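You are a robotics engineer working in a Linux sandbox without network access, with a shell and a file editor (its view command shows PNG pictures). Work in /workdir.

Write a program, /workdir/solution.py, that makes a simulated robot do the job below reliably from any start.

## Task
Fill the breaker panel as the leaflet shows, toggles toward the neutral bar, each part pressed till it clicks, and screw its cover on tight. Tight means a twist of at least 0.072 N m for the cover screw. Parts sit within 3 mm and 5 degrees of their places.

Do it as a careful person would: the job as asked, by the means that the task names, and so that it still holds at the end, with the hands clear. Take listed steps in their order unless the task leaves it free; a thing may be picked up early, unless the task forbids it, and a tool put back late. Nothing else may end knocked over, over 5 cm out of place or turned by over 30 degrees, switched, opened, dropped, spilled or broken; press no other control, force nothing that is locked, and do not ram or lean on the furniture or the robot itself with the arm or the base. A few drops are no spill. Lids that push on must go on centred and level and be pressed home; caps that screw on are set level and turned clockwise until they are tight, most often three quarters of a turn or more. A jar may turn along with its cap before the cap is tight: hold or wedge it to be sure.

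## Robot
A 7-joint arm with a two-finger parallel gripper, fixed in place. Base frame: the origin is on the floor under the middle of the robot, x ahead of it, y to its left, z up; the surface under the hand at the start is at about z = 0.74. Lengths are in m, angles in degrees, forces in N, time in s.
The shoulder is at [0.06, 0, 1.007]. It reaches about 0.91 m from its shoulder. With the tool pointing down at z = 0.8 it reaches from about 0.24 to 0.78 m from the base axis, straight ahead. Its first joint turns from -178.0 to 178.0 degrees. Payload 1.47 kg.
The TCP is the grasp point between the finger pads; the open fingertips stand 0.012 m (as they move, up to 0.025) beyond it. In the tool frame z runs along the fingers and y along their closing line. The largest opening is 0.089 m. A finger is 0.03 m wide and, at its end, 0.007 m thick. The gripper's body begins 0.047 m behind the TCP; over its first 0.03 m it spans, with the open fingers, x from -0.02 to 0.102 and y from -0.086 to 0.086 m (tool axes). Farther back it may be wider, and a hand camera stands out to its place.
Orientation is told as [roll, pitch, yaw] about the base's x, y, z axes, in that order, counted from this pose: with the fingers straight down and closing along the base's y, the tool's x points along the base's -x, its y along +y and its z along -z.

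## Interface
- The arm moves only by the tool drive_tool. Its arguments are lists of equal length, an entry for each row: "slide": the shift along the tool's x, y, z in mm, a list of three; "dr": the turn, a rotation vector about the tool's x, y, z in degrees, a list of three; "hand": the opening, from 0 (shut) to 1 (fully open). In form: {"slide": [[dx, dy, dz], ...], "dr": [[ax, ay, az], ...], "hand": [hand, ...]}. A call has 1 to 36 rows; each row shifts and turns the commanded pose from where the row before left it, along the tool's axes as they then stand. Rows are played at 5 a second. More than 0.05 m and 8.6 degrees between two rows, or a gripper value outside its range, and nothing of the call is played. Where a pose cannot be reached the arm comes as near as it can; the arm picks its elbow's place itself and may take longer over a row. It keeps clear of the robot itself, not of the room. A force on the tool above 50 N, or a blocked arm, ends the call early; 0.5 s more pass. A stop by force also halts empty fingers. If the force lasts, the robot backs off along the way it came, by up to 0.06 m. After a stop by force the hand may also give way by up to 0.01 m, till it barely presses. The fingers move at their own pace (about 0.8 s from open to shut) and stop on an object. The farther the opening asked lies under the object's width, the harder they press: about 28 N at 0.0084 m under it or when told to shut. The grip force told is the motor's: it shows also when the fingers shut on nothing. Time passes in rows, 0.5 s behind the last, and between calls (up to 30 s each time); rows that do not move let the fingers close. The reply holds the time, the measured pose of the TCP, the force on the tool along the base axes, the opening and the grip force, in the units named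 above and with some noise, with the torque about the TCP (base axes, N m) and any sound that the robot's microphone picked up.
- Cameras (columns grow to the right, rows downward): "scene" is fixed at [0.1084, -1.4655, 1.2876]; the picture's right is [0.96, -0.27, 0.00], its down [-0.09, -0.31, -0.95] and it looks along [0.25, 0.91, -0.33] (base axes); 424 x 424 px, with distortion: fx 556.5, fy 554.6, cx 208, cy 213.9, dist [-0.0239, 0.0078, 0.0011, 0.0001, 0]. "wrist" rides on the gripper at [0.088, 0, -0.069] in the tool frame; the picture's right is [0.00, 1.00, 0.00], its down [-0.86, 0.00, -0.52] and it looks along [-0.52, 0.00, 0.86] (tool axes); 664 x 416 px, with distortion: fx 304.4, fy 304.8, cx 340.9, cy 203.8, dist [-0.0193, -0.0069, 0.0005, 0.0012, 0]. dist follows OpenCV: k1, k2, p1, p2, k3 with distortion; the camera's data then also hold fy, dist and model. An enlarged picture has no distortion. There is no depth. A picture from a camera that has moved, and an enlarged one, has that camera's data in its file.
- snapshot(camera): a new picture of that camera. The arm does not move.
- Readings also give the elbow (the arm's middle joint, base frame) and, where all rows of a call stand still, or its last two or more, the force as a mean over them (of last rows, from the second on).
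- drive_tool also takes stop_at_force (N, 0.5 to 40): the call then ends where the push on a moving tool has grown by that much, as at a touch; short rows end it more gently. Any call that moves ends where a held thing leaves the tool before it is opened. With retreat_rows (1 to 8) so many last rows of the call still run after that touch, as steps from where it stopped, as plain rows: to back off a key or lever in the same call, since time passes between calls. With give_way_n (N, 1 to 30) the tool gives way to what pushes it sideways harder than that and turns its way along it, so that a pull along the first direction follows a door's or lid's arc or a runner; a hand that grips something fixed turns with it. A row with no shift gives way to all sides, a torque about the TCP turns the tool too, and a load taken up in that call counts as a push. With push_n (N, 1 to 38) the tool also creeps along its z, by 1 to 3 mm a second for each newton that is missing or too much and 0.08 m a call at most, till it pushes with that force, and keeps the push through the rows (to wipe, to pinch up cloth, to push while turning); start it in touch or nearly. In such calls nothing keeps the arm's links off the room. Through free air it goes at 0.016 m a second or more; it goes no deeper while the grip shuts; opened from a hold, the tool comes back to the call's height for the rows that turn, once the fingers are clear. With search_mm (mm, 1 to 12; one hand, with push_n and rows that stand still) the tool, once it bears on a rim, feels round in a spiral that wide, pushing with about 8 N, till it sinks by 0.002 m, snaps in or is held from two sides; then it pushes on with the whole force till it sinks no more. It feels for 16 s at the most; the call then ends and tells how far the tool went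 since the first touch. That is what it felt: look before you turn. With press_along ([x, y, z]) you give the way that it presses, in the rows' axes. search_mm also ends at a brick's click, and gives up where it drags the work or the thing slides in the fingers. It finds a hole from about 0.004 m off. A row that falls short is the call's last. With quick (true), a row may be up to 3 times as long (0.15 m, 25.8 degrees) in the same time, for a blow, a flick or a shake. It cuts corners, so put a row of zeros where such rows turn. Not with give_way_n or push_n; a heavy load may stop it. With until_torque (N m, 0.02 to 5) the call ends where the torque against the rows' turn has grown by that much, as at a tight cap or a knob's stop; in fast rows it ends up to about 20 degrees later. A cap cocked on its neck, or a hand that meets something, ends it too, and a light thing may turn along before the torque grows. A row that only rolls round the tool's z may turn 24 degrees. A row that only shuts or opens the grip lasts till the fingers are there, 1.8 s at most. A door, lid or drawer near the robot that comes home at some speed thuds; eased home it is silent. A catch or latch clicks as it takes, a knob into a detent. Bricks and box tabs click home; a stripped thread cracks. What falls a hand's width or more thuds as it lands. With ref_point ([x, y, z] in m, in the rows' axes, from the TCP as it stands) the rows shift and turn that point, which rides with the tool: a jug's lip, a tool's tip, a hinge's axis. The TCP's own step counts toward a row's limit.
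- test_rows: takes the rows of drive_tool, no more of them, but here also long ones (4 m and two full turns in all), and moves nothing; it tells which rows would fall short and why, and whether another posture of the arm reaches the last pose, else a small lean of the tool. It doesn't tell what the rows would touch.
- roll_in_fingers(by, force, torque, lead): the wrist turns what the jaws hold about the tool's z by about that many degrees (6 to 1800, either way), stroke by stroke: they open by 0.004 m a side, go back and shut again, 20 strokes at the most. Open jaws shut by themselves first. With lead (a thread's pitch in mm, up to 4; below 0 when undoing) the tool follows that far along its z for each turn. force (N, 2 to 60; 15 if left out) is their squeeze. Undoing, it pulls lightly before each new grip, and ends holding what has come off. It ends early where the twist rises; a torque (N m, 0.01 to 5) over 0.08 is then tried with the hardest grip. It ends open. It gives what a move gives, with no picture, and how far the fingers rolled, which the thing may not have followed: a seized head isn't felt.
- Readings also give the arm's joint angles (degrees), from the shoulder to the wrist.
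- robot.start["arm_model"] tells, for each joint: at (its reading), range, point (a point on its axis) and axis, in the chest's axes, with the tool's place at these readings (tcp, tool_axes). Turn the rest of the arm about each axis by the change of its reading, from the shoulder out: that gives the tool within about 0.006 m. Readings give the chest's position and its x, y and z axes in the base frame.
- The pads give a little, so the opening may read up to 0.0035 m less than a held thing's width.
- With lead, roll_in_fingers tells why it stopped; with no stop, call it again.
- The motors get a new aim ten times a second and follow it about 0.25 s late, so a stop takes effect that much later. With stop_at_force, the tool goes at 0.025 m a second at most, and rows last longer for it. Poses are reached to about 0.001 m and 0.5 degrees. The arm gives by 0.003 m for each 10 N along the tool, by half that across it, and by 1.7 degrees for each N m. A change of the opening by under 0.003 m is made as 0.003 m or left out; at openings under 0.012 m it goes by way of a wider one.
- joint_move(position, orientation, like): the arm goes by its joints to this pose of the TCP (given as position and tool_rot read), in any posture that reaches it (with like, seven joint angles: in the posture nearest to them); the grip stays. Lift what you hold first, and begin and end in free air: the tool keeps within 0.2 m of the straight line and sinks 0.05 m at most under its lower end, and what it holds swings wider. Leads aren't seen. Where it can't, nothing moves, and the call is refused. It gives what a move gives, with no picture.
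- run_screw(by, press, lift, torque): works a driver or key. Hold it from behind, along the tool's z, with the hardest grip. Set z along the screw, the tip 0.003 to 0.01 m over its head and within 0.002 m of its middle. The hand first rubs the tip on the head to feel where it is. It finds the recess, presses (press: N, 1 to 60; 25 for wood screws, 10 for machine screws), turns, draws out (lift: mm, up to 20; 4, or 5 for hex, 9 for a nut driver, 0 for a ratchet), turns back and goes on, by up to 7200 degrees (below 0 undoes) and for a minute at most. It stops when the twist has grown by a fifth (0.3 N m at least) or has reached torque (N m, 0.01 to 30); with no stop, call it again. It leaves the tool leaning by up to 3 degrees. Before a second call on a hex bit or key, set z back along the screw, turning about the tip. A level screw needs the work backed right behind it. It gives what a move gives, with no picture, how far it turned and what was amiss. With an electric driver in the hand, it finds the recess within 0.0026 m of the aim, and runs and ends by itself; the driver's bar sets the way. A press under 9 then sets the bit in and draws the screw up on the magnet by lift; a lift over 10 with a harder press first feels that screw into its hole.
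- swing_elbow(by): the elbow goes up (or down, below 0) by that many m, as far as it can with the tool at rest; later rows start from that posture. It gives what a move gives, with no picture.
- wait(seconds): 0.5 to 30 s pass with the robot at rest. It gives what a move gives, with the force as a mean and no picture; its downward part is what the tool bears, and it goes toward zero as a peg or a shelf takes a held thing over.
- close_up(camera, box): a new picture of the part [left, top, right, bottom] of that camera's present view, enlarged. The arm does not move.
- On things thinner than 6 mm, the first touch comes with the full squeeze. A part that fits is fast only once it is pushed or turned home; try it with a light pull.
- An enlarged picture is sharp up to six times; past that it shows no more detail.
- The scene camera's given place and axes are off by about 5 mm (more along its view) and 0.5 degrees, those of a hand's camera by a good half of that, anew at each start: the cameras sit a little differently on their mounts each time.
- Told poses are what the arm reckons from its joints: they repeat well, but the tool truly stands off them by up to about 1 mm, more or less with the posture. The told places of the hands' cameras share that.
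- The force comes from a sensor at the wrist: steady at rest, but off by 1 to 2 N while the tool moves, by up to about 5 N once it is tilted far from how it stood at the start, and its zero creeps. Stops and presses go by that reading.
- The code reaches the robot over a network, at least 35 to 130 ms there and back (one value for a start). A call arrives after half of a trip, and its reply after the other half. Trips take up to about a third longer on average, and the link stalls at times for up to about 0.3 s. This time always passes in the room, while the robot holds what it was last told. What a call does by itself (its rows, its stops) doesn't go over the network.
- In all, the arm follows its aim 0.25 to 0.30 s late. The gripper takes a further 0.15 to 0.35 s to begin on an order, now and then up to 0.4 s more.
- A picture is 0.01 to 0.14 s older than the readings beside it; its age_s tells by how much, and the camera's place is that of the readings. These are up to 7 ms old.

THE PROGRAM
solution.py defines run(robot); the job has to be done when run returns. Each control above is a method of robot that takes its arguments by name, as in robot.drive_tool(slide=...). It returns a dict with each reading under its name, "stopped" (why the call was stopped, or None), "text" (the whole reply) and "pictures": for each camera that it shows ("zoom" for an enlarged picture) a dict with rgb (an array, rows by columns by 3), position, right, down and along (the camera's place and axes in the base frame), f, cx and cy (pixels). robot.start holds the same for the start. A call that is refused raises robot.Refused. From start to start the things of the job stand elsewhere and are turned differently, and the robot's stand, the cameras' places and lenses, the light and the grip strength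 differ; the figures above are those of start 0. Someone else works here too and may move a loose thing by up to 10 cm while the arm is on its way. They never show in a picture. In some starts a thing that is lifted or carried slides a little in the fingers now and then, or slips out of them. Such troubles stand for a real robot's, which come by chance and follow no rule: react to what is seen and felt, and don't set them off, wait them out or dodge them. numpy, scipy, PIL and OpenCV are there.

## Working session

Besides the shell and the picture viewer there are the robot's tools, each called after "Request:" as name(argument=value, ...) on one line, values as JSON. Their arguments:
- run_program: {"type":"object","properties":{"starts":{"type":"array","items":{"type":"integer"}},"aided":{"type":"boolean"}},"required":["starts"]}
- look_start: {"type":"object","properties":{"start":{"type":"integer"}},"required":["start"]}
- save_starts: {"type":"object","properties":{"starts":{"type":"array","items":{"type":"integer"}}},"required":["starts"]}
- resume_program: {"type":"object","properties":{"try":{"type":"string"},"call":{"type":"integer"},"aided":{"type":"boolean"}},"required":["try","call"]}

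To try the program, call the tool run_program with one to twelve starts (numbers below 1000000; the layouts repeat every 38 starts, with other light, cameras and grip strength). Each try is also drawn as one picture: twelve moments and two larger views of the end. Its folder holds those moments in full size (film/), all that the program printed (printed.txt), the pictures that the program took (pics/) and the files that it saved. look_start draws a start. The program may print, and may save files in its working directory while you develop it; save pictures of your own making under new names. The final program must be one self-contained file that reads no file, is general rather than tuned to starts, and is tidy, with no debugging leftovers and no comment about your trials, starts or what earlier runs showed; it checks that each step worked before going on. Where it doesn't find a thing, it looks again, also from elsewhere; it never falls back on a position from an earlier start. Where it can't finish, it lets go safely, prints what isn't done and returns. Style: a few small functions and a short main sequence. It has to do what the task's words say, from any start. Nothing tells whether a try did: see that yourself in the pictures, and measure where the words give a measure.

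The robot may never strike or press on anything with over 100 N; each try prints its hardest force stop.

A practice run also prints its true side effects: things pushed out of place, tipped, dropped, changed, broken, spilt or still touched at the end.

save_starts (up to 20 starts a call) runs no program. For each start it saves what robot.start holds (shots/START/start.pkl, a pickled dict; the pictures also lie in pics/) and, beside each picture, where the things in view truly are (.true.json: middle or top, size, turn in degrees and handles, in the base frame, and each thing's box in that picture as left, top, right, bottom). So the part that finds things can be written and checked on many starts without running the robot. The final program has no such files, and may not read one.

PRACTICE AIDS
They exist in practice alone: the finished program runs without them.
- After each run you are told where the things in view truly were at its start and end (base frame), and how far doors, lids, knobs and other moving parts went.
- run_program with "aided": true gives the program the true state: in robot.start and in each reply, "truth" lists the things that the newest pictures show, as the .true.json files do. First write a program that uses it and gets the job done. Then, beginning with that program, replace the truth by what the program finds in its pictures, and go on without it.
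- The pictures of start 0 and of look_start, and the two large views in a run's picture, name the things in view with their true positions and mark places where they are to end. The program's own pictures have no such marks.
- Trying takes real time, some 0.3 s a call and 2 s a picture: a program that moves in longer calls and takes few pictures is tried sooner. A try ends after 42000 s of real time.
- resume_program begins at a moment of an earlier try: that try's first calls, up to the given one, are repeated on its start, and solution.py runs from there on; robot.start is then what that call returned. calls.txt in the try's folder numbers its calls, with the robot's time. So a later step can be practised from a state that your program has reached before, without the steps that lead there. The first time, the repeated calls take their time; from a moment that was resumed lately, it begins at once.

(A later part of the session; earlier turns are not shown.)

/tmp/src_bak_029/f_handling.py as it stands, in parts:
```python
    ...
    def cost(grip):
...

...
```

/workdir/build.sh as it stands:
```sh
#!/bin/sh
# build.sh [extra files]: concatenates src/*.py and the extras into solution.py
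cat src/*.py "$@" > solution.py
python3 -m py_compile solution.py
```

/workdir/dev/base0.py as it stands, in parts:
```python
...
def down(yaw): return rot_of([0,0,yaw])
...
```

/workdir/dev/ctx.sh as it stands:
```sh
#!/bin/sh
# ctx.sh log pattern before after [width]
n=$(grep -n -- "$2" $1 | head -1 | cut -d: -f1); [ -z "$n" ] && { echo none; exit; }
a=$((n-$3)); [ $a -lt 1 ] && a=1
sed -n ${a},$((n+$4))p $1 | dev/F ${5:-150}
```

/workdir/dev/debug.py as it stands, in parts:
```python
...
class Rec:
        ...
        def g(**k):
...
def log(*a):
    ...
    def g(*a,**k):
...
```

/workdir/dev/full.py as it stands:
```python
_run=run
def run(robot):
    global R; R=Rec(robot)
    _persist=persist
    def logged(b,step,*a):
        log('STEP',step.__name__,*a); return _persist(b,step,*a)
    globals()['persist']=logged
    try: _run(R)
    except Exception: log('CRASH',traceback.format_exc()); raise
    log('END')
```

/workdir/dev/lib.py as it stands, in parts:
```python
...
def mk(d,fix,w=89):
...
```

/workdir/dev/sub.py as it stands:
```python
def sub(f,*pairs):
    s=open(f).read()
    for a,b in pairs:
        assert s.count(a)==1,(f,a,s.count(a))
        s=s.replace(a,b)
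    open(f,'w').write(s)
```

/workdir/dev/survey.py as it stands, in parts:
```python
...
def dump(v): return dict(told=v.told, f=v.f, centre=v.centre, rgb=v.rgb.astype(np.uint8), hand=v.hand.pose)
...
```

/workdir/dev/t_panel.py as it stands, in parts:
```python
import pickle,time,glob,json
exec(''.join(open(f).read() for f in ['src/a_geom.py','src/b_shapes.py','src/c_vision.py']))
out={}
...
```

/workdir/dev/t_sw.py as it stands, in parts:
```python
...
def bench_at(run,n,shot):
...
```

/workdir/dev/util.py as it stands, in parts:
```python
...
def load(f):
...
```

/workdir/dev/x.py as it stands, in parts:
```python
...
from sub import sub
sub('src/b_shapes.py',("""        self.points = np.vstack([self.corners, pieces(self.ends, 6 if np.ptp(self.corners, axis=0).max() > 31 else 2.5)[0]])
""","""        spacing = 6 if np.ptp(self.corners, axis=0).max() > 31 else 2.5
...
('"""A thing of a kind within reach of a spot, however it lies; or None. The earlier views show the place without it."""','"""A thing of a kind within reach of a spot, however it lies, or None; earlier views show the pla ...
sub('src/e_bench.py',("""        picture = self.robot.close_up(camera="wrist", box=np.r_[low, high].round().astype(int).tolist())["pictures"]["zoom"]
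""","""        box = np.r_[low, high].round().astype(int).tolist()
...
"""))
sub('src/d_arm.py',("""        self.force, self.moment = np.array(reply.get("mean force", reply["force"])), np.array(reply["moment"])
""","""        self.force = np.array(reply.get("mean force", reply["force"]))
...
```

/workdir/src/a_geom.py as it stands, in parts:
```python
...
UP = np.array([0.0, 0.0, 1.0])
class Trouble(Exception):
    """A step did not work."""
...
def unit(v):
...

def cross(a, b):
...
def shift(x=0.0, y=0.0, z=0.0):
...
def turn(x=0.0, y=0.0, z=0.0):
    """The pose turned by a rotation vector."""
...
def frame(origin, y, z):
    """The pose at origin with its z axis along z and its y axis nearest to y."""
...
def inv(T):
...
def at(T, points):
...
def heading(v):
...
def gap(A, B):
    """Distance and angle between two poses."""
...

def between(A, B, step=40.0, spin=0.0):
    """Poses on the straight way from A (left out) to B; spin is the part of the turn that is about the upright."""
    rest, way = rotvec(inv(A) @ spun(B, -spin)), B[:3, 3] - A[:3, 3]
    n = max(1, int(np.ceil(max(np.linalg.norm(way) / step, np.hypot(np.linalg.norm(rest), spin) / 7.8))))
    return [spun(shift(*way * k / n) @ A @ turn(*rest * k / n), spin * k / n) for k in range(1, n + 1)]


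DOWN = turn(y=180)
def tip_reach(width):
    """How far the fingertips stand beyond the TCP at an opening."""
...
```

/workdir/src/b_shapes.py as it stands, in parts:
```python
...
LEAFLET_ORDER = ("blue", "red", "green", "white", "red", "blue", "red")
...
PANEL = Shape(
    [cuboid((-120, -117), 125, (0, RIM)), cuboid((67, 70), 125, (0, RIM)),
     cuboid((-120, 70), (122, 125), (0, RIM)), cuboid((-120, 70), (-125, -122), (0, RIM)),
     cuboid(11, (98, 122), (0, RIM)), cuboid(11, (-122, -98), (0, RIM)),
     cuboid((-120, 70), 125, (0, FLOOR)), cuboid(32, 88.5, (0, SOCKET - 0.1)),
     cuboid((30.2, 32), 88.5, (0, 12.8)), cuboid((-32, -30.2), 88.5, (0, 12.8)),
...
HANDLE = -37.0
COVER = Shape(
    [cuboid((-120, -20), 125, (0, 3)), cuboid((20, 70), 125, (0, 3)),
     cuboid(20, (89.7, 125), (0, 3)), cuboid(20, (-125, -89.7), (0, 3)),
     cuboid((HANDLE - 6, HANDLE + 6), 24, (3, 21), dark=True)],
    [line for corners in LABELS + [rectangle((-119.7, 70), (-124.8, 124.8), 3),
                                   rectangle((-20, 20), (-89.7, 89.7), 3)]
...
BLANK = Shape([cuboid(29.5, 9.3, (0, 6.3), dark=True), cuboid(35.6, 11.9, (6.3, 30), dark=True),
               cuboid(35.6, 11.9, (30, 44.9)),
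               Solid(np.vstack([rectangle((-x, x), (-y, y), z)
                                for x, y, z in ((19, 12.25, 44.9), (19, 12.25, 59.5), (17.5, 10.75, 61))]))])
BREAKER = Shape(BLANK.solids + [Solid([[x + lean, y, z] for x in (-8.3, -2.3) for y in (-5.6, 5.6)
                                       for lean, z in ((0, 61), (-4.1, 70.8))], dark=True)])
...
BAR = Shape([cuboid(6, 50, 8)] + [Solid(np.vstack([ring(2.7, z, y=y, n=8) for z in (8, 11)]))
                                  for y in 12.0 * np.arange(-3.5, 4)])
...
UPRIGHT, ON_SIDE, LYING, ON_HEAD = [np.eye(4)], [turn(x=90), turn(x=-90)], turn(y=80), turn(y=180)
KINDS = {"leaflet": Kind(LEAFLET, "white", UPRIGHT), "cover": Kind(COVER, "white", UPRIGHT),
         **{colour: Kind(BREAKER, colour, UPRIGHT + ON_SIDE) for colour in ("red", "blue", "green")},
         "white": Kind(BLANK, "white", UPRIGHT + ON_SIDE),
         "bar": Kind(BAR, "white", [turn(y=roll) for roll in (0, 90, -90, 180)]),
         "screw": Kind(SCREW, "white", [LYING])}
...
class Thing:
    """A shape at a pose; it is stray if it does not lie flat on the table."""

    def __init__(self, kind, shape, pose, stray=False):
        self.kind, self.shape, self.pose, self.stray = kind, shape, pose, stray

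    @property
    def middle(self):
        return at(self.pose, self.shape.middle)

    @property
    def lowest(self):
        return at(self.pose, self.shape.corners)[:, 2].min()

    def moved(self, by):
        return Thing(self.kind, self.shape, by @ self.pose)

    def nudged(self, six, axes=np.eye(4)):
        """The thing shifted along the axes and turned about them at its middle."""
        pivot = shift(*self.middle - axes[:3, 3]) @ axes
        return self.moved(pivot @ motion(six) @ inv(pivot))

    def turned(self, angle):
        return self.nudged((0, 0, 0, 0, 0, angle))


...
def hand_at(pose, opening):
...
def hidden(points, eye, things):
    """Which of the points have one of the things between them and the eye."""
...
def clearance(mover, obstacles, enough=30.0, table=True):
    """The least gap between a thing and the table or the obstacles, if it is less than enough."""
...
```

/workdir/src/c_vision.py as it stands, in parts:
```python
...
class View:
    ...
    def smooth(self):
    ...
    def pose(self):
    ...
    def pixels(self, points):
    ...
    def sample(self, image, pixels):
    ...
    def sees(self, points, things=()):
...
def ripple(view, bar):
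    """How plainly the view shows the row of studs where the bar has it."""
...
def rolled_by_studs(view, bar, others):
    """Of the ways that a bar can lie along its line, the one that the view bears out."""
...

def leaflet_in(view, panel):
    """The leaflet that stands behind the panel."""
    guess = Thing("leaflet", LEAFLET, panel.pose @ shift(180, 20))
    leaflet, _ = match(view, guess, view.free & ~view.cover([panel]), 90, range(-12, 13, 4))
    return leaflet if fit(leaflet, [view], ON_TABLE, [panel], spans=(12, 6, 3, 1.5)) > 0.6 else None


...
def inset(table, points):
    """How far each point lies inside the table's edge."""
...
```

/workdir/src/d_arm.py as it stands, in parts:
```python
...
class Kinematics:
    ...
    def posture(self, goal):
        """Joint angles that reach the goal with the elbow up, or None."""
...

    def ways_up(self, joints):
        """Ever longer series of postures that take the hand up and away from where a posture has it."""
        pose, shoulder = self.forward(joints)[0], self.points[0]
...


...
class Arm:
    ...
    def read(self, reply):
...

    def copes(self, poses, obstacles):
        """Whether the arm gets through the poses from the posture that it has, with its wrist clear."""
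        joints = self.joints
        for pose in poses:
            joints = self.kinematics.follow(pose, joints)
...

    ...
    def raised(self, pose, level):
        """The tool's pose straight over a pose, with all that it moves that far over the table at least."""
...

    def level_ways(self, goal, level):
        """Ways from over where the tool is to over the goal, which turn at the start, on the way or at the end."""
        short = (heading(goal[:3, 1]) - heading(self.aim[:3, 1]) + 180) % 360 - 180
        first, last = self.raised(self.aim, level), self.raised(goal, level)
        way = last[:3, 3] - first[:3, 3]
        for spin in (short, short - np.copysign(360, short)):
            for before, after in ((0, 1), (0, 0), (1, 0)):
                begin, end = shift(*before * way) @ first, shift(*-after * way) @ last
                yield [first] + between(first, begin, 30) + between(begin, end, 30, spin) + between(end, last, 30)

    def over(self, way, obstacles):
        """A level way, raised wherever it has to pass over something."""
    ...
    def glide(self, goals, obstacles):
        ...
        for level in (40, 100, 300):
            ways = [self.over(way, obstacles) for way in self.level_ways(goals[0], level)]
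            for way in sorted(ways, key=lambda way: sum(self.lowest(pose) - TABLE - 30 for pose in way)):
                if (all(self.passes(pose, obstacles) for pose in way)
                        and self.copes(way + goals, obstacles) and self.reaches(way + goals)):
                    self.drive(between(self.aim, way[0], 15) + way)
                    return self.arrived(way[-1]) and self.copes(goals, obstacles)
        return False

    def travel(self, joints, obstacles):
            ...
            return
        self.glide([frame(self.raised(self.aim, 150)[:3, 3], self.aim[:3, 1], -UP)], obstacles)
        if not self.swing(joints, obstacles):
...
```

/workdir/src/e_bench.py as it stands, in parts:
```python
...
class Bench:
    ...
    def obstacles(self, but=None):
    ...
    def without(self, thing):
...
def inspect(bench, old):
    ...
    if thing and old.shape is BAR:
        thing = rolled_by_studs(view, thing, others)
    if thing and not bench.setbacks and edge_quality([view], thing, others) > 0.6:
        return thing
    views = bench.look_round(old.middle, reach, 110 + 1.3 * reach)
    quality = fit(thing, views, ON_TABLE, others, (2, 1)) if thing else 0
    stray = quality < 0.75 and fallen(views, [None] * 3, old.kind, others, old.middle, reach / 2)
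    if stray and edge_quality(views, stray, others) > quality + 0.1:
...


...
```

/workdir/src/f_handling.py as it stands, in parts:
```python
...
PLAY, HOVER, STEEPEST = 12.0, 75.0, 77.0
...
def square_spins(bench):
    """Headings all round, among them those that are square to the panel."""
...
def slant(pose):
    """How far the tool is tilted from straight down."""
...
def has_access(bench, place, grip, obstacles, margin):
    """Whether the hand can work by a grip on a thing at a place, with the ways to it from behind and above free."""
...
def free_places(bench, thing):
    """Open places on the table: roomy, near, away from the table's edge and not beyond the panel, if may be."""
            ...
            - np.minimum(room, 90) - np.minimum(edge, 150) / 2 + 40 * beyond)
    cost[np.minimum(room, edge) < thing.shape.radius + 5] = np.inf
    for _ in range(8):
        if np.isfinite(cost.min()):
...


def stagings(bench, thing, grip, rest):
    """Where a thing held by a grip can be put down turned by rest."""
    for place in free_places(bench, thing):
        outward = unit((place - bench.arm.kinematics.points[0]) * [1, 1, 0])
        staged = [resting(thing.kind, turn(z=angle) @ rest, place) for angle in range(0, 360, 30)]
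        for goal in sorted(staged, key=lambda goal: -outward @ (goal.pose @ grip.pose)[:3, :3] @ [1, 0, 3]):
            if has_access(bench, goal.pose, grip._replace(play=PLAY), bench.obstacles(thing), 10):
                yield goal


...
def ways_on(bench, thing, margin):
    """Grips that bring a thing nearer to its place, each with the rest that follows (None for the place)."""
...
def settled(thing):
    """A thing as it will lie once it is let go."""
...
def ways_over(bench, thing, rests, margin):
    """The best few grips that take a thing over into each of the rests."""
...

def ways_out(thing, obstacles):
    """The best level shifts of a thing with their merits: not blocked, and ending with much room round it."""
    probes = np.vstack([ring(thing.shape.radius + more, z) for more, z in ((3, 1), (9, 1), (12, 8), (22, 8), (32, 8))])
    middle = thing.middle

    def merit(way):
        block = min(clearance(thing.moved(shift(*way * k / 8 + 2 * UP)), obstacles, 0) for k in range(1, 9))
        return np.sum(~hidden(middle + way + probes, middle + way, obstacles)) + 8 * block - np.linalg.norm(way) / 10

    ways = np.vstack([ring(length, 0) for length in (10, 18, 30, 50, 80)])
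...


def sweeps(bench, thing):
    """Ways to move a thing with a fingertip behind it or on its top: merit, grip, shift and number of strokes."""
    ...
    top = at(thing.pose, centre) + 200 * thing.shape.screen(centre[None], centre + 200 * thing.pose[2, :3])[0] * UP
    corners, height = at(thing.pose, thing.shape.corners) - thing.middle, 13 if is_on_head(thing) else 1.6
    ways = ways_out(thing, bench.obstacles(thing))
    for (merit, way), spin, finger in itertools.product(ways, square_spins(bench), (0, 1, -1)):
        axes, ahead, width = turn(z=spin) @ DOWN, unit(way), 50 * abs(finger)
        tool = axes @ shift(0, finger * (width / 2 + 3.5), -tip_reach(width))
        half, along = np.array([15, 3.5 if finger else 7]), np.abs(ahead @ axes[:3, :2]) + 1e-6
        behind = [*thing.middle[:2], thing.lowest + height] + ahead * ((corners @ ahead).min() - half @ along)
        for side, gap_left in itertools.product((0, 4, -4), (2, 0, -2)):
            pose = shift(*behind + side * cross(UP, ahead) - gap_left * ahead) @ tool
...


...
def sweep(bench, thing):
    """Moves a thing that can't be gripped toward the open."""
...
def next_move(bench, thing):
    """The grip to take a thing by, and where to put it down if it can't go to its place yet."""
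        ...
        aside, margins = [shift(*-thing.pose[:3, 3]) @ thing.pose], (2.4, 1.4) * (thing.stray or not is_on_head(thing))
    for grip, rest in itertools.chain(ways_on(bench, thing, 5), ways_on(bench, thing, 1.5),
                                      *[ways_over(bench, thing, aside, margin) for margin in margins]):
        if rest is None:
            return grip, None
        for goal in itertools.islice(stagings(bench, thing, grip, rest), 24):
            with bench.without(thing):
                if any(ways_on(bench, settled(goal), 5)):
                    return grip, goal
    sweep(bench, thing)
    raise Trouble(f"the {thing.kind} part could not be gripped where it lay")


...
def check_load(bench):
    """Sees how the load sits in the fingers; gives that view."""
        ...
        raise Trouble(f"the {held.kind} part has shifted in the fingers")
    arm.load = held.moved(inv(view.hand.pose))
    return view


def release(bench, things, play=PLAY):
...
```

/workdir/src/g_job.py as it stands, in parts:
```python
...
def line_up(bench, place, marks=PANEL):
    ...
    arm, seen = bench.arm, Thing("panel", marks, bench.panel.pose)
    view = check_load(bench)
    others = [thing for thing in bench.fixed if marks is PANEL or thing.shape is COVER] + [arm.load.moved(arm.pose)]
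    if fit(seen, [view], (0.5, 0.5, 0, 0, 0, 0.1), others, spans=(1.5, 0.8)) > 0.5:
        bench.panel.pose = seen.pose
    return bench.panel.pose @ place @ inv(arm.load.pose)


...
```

```bash
cd /workdir; python3 - <<'E'
import sys; sys.path.insert(0,'dev')
from sub import sub
sub('src/c_vision.py',
('''def leaflet_in(view, panel):''','''def toggle_lead(views, breaker, others=()):
    """How much darker the views are where a breaker has its toggle than at the other end of its nose."""
    leads, toggle = [], np.array([[x, y, z] for x, z in ((-7.5, 66), (-8.7, 69)) for y in (-2, 0, 2)])
    ends = at(breaker.pose, [toggle, toggle * [-1, 1, 1]])
    for view in views:
        seen = view.sees(ends, [Thing("body", BLANK, breaker.pose), *others]).all(0)
        shades = view.sample(np.log(view.smooth.max(2) + 20), view.pixels(ends))
        leads += list((shades[1] - shades[0])[seen])
    return np.mean(leads) if leads else 0.0


def leaflet_in(view, panel):'''))
E
cat > dev/t_tog.py <<'E'
exec(open('/workdir/dev/lib.py').read())
import collections
res=collections.defaultdict(list); bars=[]
for r in sorted(glob.glob('/workdir/runs/049_*')+glob.glob('/workdir/runs/051_*')):
    run=r.split('/')[-1]
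    for d in pickle.load(open(r+'/views.pkl','rb')):
        who=d['who'].split('<')
        fits=[f for f in d['fits'] if f[0] in('red','green','blue','bar')]
        if not fits: continue
        d['rgb']=cv2.imread(r+f"/v{d['n']:04d}.png")[:,:,::-1]; v=mk(d,d['fix'])
        k,_,P,q=fits[-1]; t=Thing(k,KINDS[k].shape,P)
        tag='fit' if 'line_up' in d['who'] else 'put' if 'check_load' in d['who'] else 'take' if 'take' in d['who'] else 'insp'
        if k=='bar':
            if tag=='fit': bars.append(round(float(ripple(v,t)),2))
        else: res[tag].append((round(float(toggle_lead([v],t)),2),run,d['n'],round(q,2)))
for k,x in res.items():
    x.sort(); print(k,len(x),np.percentile([a[0] for a in x],[5,25,50,75]),x[:7], sum(a[0]==0 for a in x))
print(sorted(bars))
E
python3 dev/t_tog.py
```

```text
take 289 [0.124 0.63  0.97  1.32 ] [(-1.39, '051_start92', 194, np.float32(0.83)), (-0.28, '049_start89', 250, np.float32(0.91)), (-0.23, '049_start91', 127, np.float32(0.95)), (-0.19, '049_start77', 344, np.float32(0.97)), (-0.09, '049_start89', 308, np.float32(0.92)), (-0.08, '051_start26', 94, np.float32(0.9)), (-0.06, '051_start27', 213, np.float32(0.16))] 1
insp 39 [0.241 0.8   0.93  1.05 ] [(-1.34, '051_start92', 191, np.float32(0.78)), (0.16, '049_start91', 372, np.float32(0.93)), (0.25, '051_start95', 238, np.float32(0.37)), (0.55, '051_start24', 338, np.float32(0.85)), (0.67, '049_start85', 602, np.float32(0.89)), (0.71, '049_start77', 182, np.float32(0.89)), (0.73, '051_start21', 156, np.float32(0.92))] 0
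put 146 [0.   0.   1.09 1.29] [(0.0, '049_start77', 450, np.float32(0.78)), (0.0, '049_start77', 481, np.float32(0.76)), (0.0, '049_start78', 252, np.float32(0.77)), (0.0, '049_start78', 288, np.float32(0.76)), (0.0, '049_start82', 100, np.float32(0.69)), (0.0, '049_start82', 141, np.float32(0.81)), (0.0, '049_start82', 227, np.float32(0.81))] 50
fit 287 [0.813 1.01  1.14  1.23 ] [(-1.22, '051_start92', 199, np.float32(0.87)), (-0.93, '051_start92', 201, np.float32(0.73)), (-0.93, '051_start92', 206, np.float32(0.69)), (-0.9, '051_start92', 211, np.float32(0.71)), (0.64, '049_start91', 441, np.float32(0.96)), (0.68, '051_start92', 246, np.float32(0.75)), (0.7, '051_start92', 252, np.float32(0.79))] 0
[0.12, 0.13, 0.14, 0.14, 0.19, 0.19, 0.19, 0.19, 0.2, 0.2, 0.2, 0.2, 0.2, 0.21, 0.21, 0.21, 0.21, 0.22, 0.22, 0.23, 0.23, 0.23, 0.23, 0.23, 0.23, 0.24, 0.24, 0.25, 0.25, 0.25, 0.25, 0.25, 0.25, 0.26, 0.26, 0.27, 0.27, 0.27]
```

```bash
cd /workdir; python3 - <<'E'
import sys; sys.path.insert(0,'dev')
from sub import sub
sub('src/c_vision.py',
('''def toggle_lead(views, breaker, others=()):
    """How much darker the views are where a breaker has its toggle than at the other end of its nose."""
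    leads, toggle = [], np.array([[x, y, z] for x, z in ((-7.5, 66), (-8.7, 69)) for y in (-2, 0, 2)])
    ends = at(breaker.pose, [toggle, toggle * [-1, 1, 1]])
    for view in views:
        seen = view.sees(ends, [Thing("body", BLANK, breaker.pose), *others]).all(0)
        shades = view.sample(np.log(view.smooth.max(2) + 20), view.pixels(ends))
        leads += list((shades[1] - shades[0])[seen])
    return np.mean(leads) if leads else 0.0
''','''def is_reversed(views, thing, others=()):
    """Whether a thing is a breaker whose dark toggle shows at the other end of its nose."""
    leads, toggle = [], np.array([[x, y, z] for x, z in ((-7.5, 66), (-8.7, 69)) for y in (-2, 0, 2)])
    ends = at(thing.pose, [toggle, toggle * [-1, 1, 1]])
    for view in views:
        seen = view.sees(ends, [Thing("body", BLANK, thing.pose), *others]).all(0)
        shades = view.sample(np.log(view.smooth.max(2) + 20), view.pixels(ends))
        leads += list((shades[0] - shades[1])[seen])
    return thing.shape is BREAKER and sum(leads) > 0.45 * len(leads)
'''))
sub('src/e_bench.py',
('''        thing = rolled_by_studs(view, thing, others)
''','''        thing = rolled_by_studs(view, thing, others)
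    if thing and is_reversed([view], thing, others):
        thing.pose = thing.pose @ turn(z=180)
'''),
('''    stray = quality < 0.75 and''','''    if thing and is_reversed(views, thing, others):
        thing.pose = thing.pose @ turn(z=180)
    stray = quality < 0.75 and'''))
sub('src/f_handling.py',
('''    arm.load = held.moved(inv(view.hand.pose))
''','''    arm.load = held.moved(inv(view.hand.pose))
    if is_reversed([view], held) or (held.shape is BAR and arm.load.pose[2, 2] < -0.98 and ripple(view, held) < 0.06):
        raise Trouble(f"the {held.kind} part is held the wrong way round")
'''),
('''    for grip, rest in itertools.chain(ways_on(bench, thing, 5), ways_on(bench, thing, 1.5),
                                      *[ways_over(bench, thing, aside, margin) for margin in margins]):
        if rest is None:
            return grip, None
        for goal in itertools.islice(stagings(bench, thing, grip, rest), 24):
            with bench.without(thing):
                if any(ways_on(bench, settled(goal), 5)):
                    return grip, goal
    sweep(bench, thing)
''','''    awkward = []
    for grip, rest in itertools.chain(ways_on(bench, thing, 5), ways_on(bench, thing, 1.5),
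                                      *[ways_over(bench, thing, aside, margin) for margin in margins]):
        if rest is None:
            return grip, None
        for goal in itertools.islice(stagings(bench, thing, grip, rest), 24):
            with bench.without(thing):
                if any(ways_on(bench, settled(goal), 5)):
                    if bench.arm.could_glide(thing.pose @ grip.pose, goal.pose @ grip.pose):
                        return grip, goal
                    awkward.append((grip, goal))
    if awkward:
        return awkward[0]
    sweep(bench, thing)
'''))
sub('src/a_geom.py',
('''def between(A, B''','''def upright(pose):
    """A tool's pose tilted till it points straight down."""
    return frame(pose[:3, 3], pose[:3, 1], -UP)


def between(A, B'''))
sub('src/d_arm.py',
('''    def copes(self, poses, obstacles):
        """Whether the arm gets through the poses from the posture that it has, with its wrist clear."""
        joints = self.joints
''','''    def copes(self, joints, poses, obstacles=()):
        """Whether the arm gets through the poses from a posture, with its wrist clear."""
'''),
('''    def level_ways(self, goal, level):
        """Ways from over where the tool is to over the goal, which turn at the start, on the way or at the end."""
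        short = (heading(goal[:3, 1]) - heading(self.aim[:3, 1]) + 180) % 360 - 180
        first, last = self.raised(self.aim, level), self.raised(goal, level)
        way = last[:3, 3] - first[:3, 3]
        for spin in (short, short - np.copysign(360, short)):
            for before, after in ((0, 1), (0, 0), (1, 0)):
                begin, end = shift(*before * way) @ first, shift(*-after * way) @ last
                yield [first] + between(first, begin, 30) + between(begin, end, 30, spin) + between(end, last, 30)
''','''    def level_ways(self, start, goal, level):
        """Ways from over a pose to over the goal; they turn first, on the way or last, tilted or upright."""
        short = (heading(goal[:3, 1]) - heading(start[:3, 1]) + 180) % 360 - 180
        first, last = self.raised(start, level), self.raised(goal, level)
        way = last[:3, 3] - first[:3, 3]
        for spin, (before, after) in itertools.product((short, short - np.copysign(360, short)),
                                                       ((0, 1), (0, 0), (1, 0))):
            begin, end = shift(*before * way) @ first, shift(*-after * way) @ last
            for turning in ((begin, end), (upright(begin), upright(end))):
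                stops = [first, begin, *turning, end, last]
                yield [first] + [pose for a, b, angle in zip(stops, stops[1:], (0, 0, spin, 0, 0))
                                 if angle or max(gap(a, b)) > 0.1 for pose in between(a, b, 30, angle)]

    def could_glide(self, start, goal):
        """Whether the arm, once it is at a pose, has a low way from there to the goal."""
        joints = self.kinematics.posture(start)
        return any(self.copes(joints, way + [goal]) for way in self.level_ways(start, goal, 55))
'''),
('''            ways = [self.over(way, obstacles) for way in self.level_ways(goals[0], level)]
''','''            ways = [self.over(way, obstacles) for way in self.level_ways(self.aim, goals[0], level)
                    if self.copes(self.joints, way + goals)]
'''),
('''self.copes(way + goals, obstacles) and''','''self.copes(self.joints, way + goals, obstacles) and'''),
('''self.copes(goals, obstacles)''','''self.copes(self.joints, goals, obstacles)'''),
('''[frame(self.raised(self.aim, 150)[:3, 3], self.aim[:3, 1], -UP)]''','''[upright(self.raised(self.aim, 150))]'''))
E
grep -n "copes" src/*.py | cut -c1-160
```

```text
src/d_arm.py:155:    def copes(self, joints, poses, obstacles=()):
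src/d_arm.py:200:        return any(self.copes(joints, way + [goal]) for way in self.level_ways(start, goal, 55))
src/d_arm.py:213:                    if self.copes(self.joints, way + goals)]
src/d_arm.py:216:                        and self.copes(self.joints, way + goals, obstacles) and self.reaches(way + goals)):
src/d_arm.py:218:                    return self.arrived(way[-1]) and self.copes(self.joints, goals, obstacles)
```

```bash
cd /workdir; python3 - <<'E'
import sys; sys.path.insert(0,'dev')
from sub import sub
sub('src/f_handling.py',
('''    if is_reversed([view], held) or (held.shape is BAR and arm.load.pose[2, 2] < -0.98 and ripple(view, held) < 0.06):
        raise Trouble(f"the {held.kind} part is held the wrong way round")
''',''),
('''def ways_out(thing, obstacles):
    """The best level shifts of a thing with their merits: not blocked, and ending with much room round it."""
''','''def ways_out(bench, thing):
    """The best level shifts of a thing with their merits: not blocked, and ending in reach with room round it."""
'''),
('''    middle = thing.middle

    def merit(way):
        block = min(clearance(thing.moved(shift(*way * k / 8 + 2 * UP)), obstacles, 0) for k in range(1, 9))
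        return np.sum(~hidden(middle + way + probes, middle + way, obstacles)) + 8 * block - np.linalg.norm(way) / 10
''','''    middle, obstacles = thing.middle, bench.obstacles(thing)

    def merit(way):
        block = min(clearance(thing.moved(shift(*way * k / 8 + 2 * UP)), obstacles, 0) for k in range(1, 9))
        room = np.sum(~hidden(middle + way + probes, middle + way, obstacles))
        return room + 8 * block - np.linalg.norm(way) / 10 - 0.7 * bench.arm.kinematics.beyond(middle + way)
'''),
('''    ways = ways_out(thing, bench.obstacles(thing))
    for (merit, way), spin, finger in itertools.product(ways, square_spins(bench), (0, 1, -1)):
        axes, ahead, width = turn(z=spin) @ DOWN, unit(way), 50 * abs(finger)
        tool = axes @ shift(0, finger * (width / 2 + 3.5), -tip_reach(width))
        half, along = np.array([15, 3.5 if finger else 7]), np.abs(ahead @ axes[:3, :2]) + 1e-6
        behind = [*thing.middle[:2], thing.lowest + height] + ahead * ((corners @ ahead).min() - half @ along)
''','''    kinematics = bench.arm.kinematics
    far, outward = kinematics.beyond(thing.middle), unit((thing.middle - kinematics.points[0]) * [1, 1, 0])
    lean = turn(*min(45, far / 2.7) * cross(outward, UP))
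    for (merit, way), spin, finger in itertools.product(ways_out(bench, thing), square_spins(bench), (0, 1, -1)):
        axes, ahead, width = lean @ turn(z=spin) @ DOWN, unit(way), 50 * abs(finger)
        half, along = np.array([15, 3.5 if finger else 7]), np.abs(ahead @ axes[:3, :2]) + 1e-6
        tool = shift(z=half @ np.abs(axes[2, :2])) @ axes @ shift(0, finger * (width / 2 + 3.5), -tip_reach(width))
        rear = ((corners + (corners[:, 2:] - corners[:, 2].min()) * lean[:3, 2] * [-1, -1, 0]) @ ahead).min()
        behind = [*thing.middle[:2], thing.lowest + height] + ahead * (rear - half @ along)
'''))
sub('src/d_arm.py',
('''    def ways_up(self, joints):''','''    def beyond(self, place):
        """How far a place on the table lies beyond the easy reach of an upright tool."""
        return max(0.0, np.linalg.norm((place - self.points[0])[:2]) - 680)

    def ways_up(self, joints):'''))
sub('src/g_job.py',
('''    view = check_load(bench)
    others = [thing for thing in bench.fixed if marks is PANEL or thing.shape is COVER] + [arm.load.moved(arm.pose)]
''','''    view = check_load(bench)
    held = arm.load.moved(view.hand.pose)
    if is_reversed([view], held) or (held.shape is BAR and ripple(view, held) < 0.06):
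        raise Trouble(f"the {held.kind} part is held the wrong way round")
    others = [thing for thing in bench.fixed if marks is PANEL or thing.shape is COVER] + [held]
'''))
E
cat > dev/t_far.py <<'E'
exec(open('/workdir/dev/t_sw.py').read().split("if __name__")[0])
b=bench_at('051_start22',46,0)
s=[t for t in b.loose if t.kind=='bar'][0]
print(turn(*30*cross(np.array([1.,0,0]),UP))@DOWN)
print([(round(m),w.round().tolist()) for m,w in ways_out(b,s)][:8])
t=time.process_time(); n=0
for m, grip, way, strokes in sorted(sweeps(b, s), key=lambda option: b.rng.uniform(0, 5) - option[0]):
    n+=1
    if all(has_access(b, shift(*way * share), grip, b.obstacles(s), 1.0) for share in (0, 1, 0.7, 0.4, 0.2)):
        print('sweep',n,round(m),way.round(),'strokes',strokes,'w',grip.width,'at',grip.pose[:3,3].round(),'slant',slant(grip.pose),'yaw',round(heading(grip.pose[:3,1])),'clear of thing',clearance(hand_at(grip.pose,grip.width),[s],table=False),hand_at(grip.pose,grip.width).lowest); break
print(time.process_time()-t, s.middle, heading(s.pose[:3,1]))
E
python3 dev/t_far.py
```

```text
[[-0.8660254  0.         0.5        0.       ]
 [ 0.         1.         0.         0.       ]
 [-0.5        0.        -0.8660254  0.       ]
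 [ 0.         0.         0.         1.       ]]
[(63, [-74.0, -31.0, 0.0]), (63, [-57.0, -57.0, 0.0]), (53, [-31.0, -74.0, 0.0]), (46, [-80.0, 0.0, 0.0]), (46, [-46.0, -19.0, 0.0]), (45, [-35.0, -35.0, 0.0]), (40, [-50.0, 0.0, 0.0]), (38, [-19.0, -46.0, 0.0])]
sweep 3 89 [-57. -57.   0.] strokes 1 w 0 at [734. 444. 766.] slant 33.74407858772919 yaw -151 clear of thing 7.447604992315405 741.6
1.4624757 [709.3809364  415.67249359 746.        ] -73.8204566628181
```

```bash
cd /workdir; nproc; free -g | head -2; cat > dev/t_mc.py <<'E'
import os; os.environ['OMP_NUM_THREADS']=os.environ['OPENBLAS_NUM_THREADS']='1'
exec(open('/workdir/dev/t_sw.py').read().split("if __name__")[0])
import multiprocessing as mp
def first_bench(run):
    for d in pickle.load(open(f'runs/{run}/views.pkl','rb')):
        if 'clear_box' in d['who']: return bench_at(run,d['n'],0)
class Swept(Exception): pass
def sweep(b,s):
    for m, grip, way, strokes in sorted(sweeps(b, s), key=lambda option: b.rng.uniform(0, 5) - option[0])[:1500]:
        if all(has_access(b, shift(*way * share), grip, b.obstacles(s), 1.0) for share in (0, 1, 0.7, 0.4, 0.2)): raise Swept(way,strokes)
    raise Swept(None,0)
def job(a):
    run,seed=a; b=first_bench(run); rng=np.random.default_rng(seed); out=[]
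    order=['bar',*LEAFLET_ORDER,'cover','screw','screw']
    for k in order:
        c=[t for t in b.loose if t.kind==k]
        if not c: continue
        t=sorted(c,key=lambda t:np.linalg.norm(t.middle[:2]))[0]; b.loose.remove(t)
        for _ in range(50):
            u=t.turned(rng.uniform(0,360)).moved(shift(*rng.uniform(-40,40,2)*(seed%2)))
            if clearance(u,b.obstacles(),30,False)>8 and inset(b.table,u.middle[None])[0]>u.shape.radius: t=u; break
        b.loose.append(t); t0=time.process_time(); seq=''; p0=t.middle.round()[:2].tolist(); far=0
        for n in range(7):
            try: g,goal=next_move(b,t)
            except Swept as e:
                way,st=e.args
                if way is None: seq+='X'; break
                seq+='s' if st==1 else 'd'; t.pose=shift(*way)@t.pose; continue
            if goal is None: seq+='.'; break
            seq+='m' if b.arm.could_glide(t.pose@g.pose,goal.pose@g.pose) else 'A'; far=max(far,np.linalg.norm(goal.middle-t.middle))
            b.loose.remove(t); t=settled(goal); b.loose.append(t)
        b.loose.remove(t); out.append((run,seed,k,p0,seq,round(far),round(time.process_time()-t0)))
    return out
if __name__=='__main__':
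    runs=[r.split('/')[-1] for r in sorted(glob.glob('runs/049_*')+glob.glob('runs/051_*'))]
    with mp.Pool(int(sys.argv[1])) as p: R=sum(p.map(job,[(r,s) for r in runs for s in eval(sys.argv[2])],1),[])
    pickle.dump(R,open('/tmp/mc.pkl','wb'))
    import collections
    print(sorted(collections.Counter((k if k in('bar','screw','cover') else 'brk',s) for _,_,k,_,s,_,_ in R).items()))
    print('far',np.percentile([r[5] for r in R if r[5]],[50,75,90,100]),'cpu',np.percentile([r[6] for r in R],[50,75,90,100]))
    for r in R:
        if 'X' in r[4] or 'A' in r[4] or '.' not in r[4]: print(r)
E
timeout 570 python3 dev/t_mc.py $(nproc) "[0]"
```

```text
2
               total        used        free      shared  buff/cache   available
Mem:               3           0           2           0           0           3
[(('bar', 'mm.'), 17), (('bar', 'mmm.'), 1), (('bar', 'smm.'), 2), (('brk', '.'), 5), (('brk', 'X'), 1), (('brk', 'm.'), 108), (('brk', 'mm.'), 26), (('cover', '.'), 20), (('screw', '.'), 20), (('screw', 'm.'), 18)]
far [162.5 266.5 340.8 722. ] cpu [0. 1. 1. 9.]
('051_start24', 0, 'green', [590.0, -221.0], 'X', 0, 3)
```

```bash
cd /workdir; timeout 575 python3 dev/t_mc.py 2 "[1,3,5]"
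```

```text
[(('bar', 'mm.'), 56), (('bar', 'smm.'), 4), (('brk', '.'), 19), (('brk', 'm.'), 340), (('brk', 'mm.'), 61), (('cover', '.'), 59), (('cover', 'X'), 1), (('screw', '.'), 59), (('screw', 'm.'), 55)]
far [159.   265.25 347.5  742.  ] cpu [ 0.  1.  1. 14.]
('049_start78', 1, 'cover', [769.0, 157.0], 'X', 0, 4)
```

```bash
cd /workdir; cat > dev/t_c.py <<'E'
exec(open('/workdir/dev/t_mc.py').read().split("if __name__")[0])
b=first_bench('049_start78'); print([(t.kind,t.middle.round()[:2].tolist()) for t in b.fixed+b.loose])
b.loose=[t for t in b.loose if t.kind in('cover','clutter','screw')]
c=[t for t in b.loose if t.kind=='cover'][0]; b.loose.remove(c)
for ang in range(0,360,30):
    t=c.turned(ang); t=t.moved(shift(769-t.middle[0],157-t.middle[1])); b.loose.append(t)
    cl=clearance(t,b.obstacles(t),30,False)
    try: g,goal=next_move(b,t); r=(g.width,round(slant(t.pose@g.pose)),goal and goal.middle.round())
    except Swept as e: r=e.args
    print(ang,round(cl),at(t.pose,[HANDLE,0,0]).round(),r,len(list(ways_over(b,t,UPRIGHT,5))),len(list(free_places(b,t)))); b.loose.remove(t)
E
timeout 500 python3 dev/t_c.py
```

```text
Traceback (most recent call last):
  File "/workdir/dev/t_c.py", line 1, in <module>
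    exec(open('/workdir/dev/t_mc.py').read().split("if __name__")[0])
    ~~~~^^^^^^^^^^^^^^^^^^^^^^^^^^^^^^^^^^^^^^^^^^^^^^^^^^^^^^^^^^^^^
  File "<string>", line 2
    exec(open('/workdir/dev/t_sw.py').read().split("
                                                   ^
SyntaxError: unterminated string literal (detected at line 2)
```

```bash
cd /workdir; sed -i '1s/.*/exec(open("\/workdir\/dev\/t_mc.py").read().rsplit("if __name__",1)[0])/' dev/t_c.py; timeout 500 python3 dev/t_c.py
```

```text
[('stand', [-25.0, 0.0]), ('panel', [587.0, -134.0]), ('leaflet', [859.0, -328.0]), ('cover', [743.0, 142.0]), ('blue', [365.0, -279.0]), ('red', [666.0, -281.0]), ('green', [241.0, -302.0]), ('white', [456.0, -200.0]), ('red', [169.0, -393.0]), ('blue', [287.0, -185.0]), ('red', [385.0, -97.0]), ('bar', [824.0, -79.0]), ('clutter', [320.0, -411.0]), ('clutter', [492.0, -440.0]), ('screw', [464.0, -370.0]), ('screw', [333.0, -361.0])]
0 30 [760. 149. 740.] (12, 0, None) 6 0
30 30 [765. 146. 740.] (None, 0) 6 0
60 30 [771. 145. 740.] (None, 0) 6 0
90 30 [777. 148. 740.] (array([-56.56854249,  56.56854249,   0.        ]), 1) 6 0
120 30 [780. 153. 740.] (None, 0) 6 0
150 30 [781. 159. 740.] (None, 0) 6 0
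180 30 [778. 165. 740.] (None, 0) 6 0
210 30 [773. 168. 740.] (None, 0) 6 0
240 30 [767. 169. 740.] (None, 0) 6 0
270 30 [761. 166. 740.] (array([-56.56854249,  56.56854249,   0.        ]), 1) 6 0
300 30 [758. 161. 740.] (12, 0, None) 6 0
330 30 [757. 155. 740.] (12, 0, None) 6 0
```

```bash
cd /workdir; python3 - <<'E'
import sys; sys.path.insert(0,'dev')
from sub import sub
sub('src/f_handling.py',
('''    cost[np.minimum(room, edge) < thing.shape.radius + 5] = np.inf
''','''    cost[np.minimum(room, edge) < min(thing.shape.radius + 5, 105)] = np.inf
'''),
('''            if has_access(bench, goal.pose, grip._replace(play=PLAY), bench.obstacles(thing), 10):
                yield goal
''','''            if (clearance(goal, others, 5, table=False) >= 5 and inset(bench.table, goal.corners).min() > -10
                    and has_access(bench, goal.pose, grip._replace(play=PLAY), others, 10)):
                yield goal
'''),
('''    """Where a thing held by a grip can be put down turned by rest."""
''','''    """Where a thing held by a grip can be put down turned by rest."""
    others = bench.obstacles(thing)
'''),
('''at(thing.pose, thing.shape.corners) - thing.middle''','''thing.corners - thing.middle'''))
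sub('src/b_shapes.py',
('''    @property
    def lowest(self):
        return at(self.pose, self.shape.corners)[:, 2].min()
''','''    @property
    def corners(self):
        return at(self.pose, self.shape.corners)

    @property
    def lowest(self):
        return self.corners[:, 2].min()
'''))
E
grep -n "shape.corners" src/*.py | cut -c1-170; timeout 500 python3 dev/t_c.py | tail -12
```

```text
src/b_shapes.py:186:        return at(self.pose, self.shape.corners)
src/b_shapes.py:207:    lowest = np.r_[at(rest, shape.middle)[:2], at(rest, shape.corners)[:, 2].min()]
src/b_shapes.py:229:                        mover.shape.distance(at(inv(mover.pose) @ other.pose, other.shape.corners)).min())
0 30 [760. 149. 740.] (12, 0, None) 6 7
30 30 [765. 146. 740.] (12, 0, array([ 170., -440.,  750.])) 6 7
60 30 [771. 145. 740.] (12, 0, array([ 170., -440.,  750.])) 6 7
90 30 [777. 148. 740.] (12, 15, array([ 170., -440.,  750.])) 6 7
120 30 [780. 153. 740.] (12, 15, array([ 170., -440.,  750.])) 6 7
150 30 [781. 159. 740.] (48, 15, array([ 170., -440.,  750.])) 6 7
180 30 [778. 165. 740.] (12, 15, array([ 170., -440.,  750.])) 6 7
210 30 [773. 168. 740.] (12, 15, array([ 170., -440.,  750.])) 6 7
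240 30 [767. 169. 740.] (12, 0, array([ 170., -440.,  750.])) 6 7
270 30 [761. 166. 740.] (12, 0, array([ 170., -440.,  750.])) 6 7
300 30 [758. 161. 740.] (12, 0, None) 6 7
330 30 [757. 155. 740.] (12, 0, None) 6 7
```

```bash
cd /workdir; ./build.sh dev/debug.py dev/full.py; awk 'length>120' src/*.py; python3 -m pyflakes solution.py 2>/dev/null | head -3
```

```text
(no output)
```

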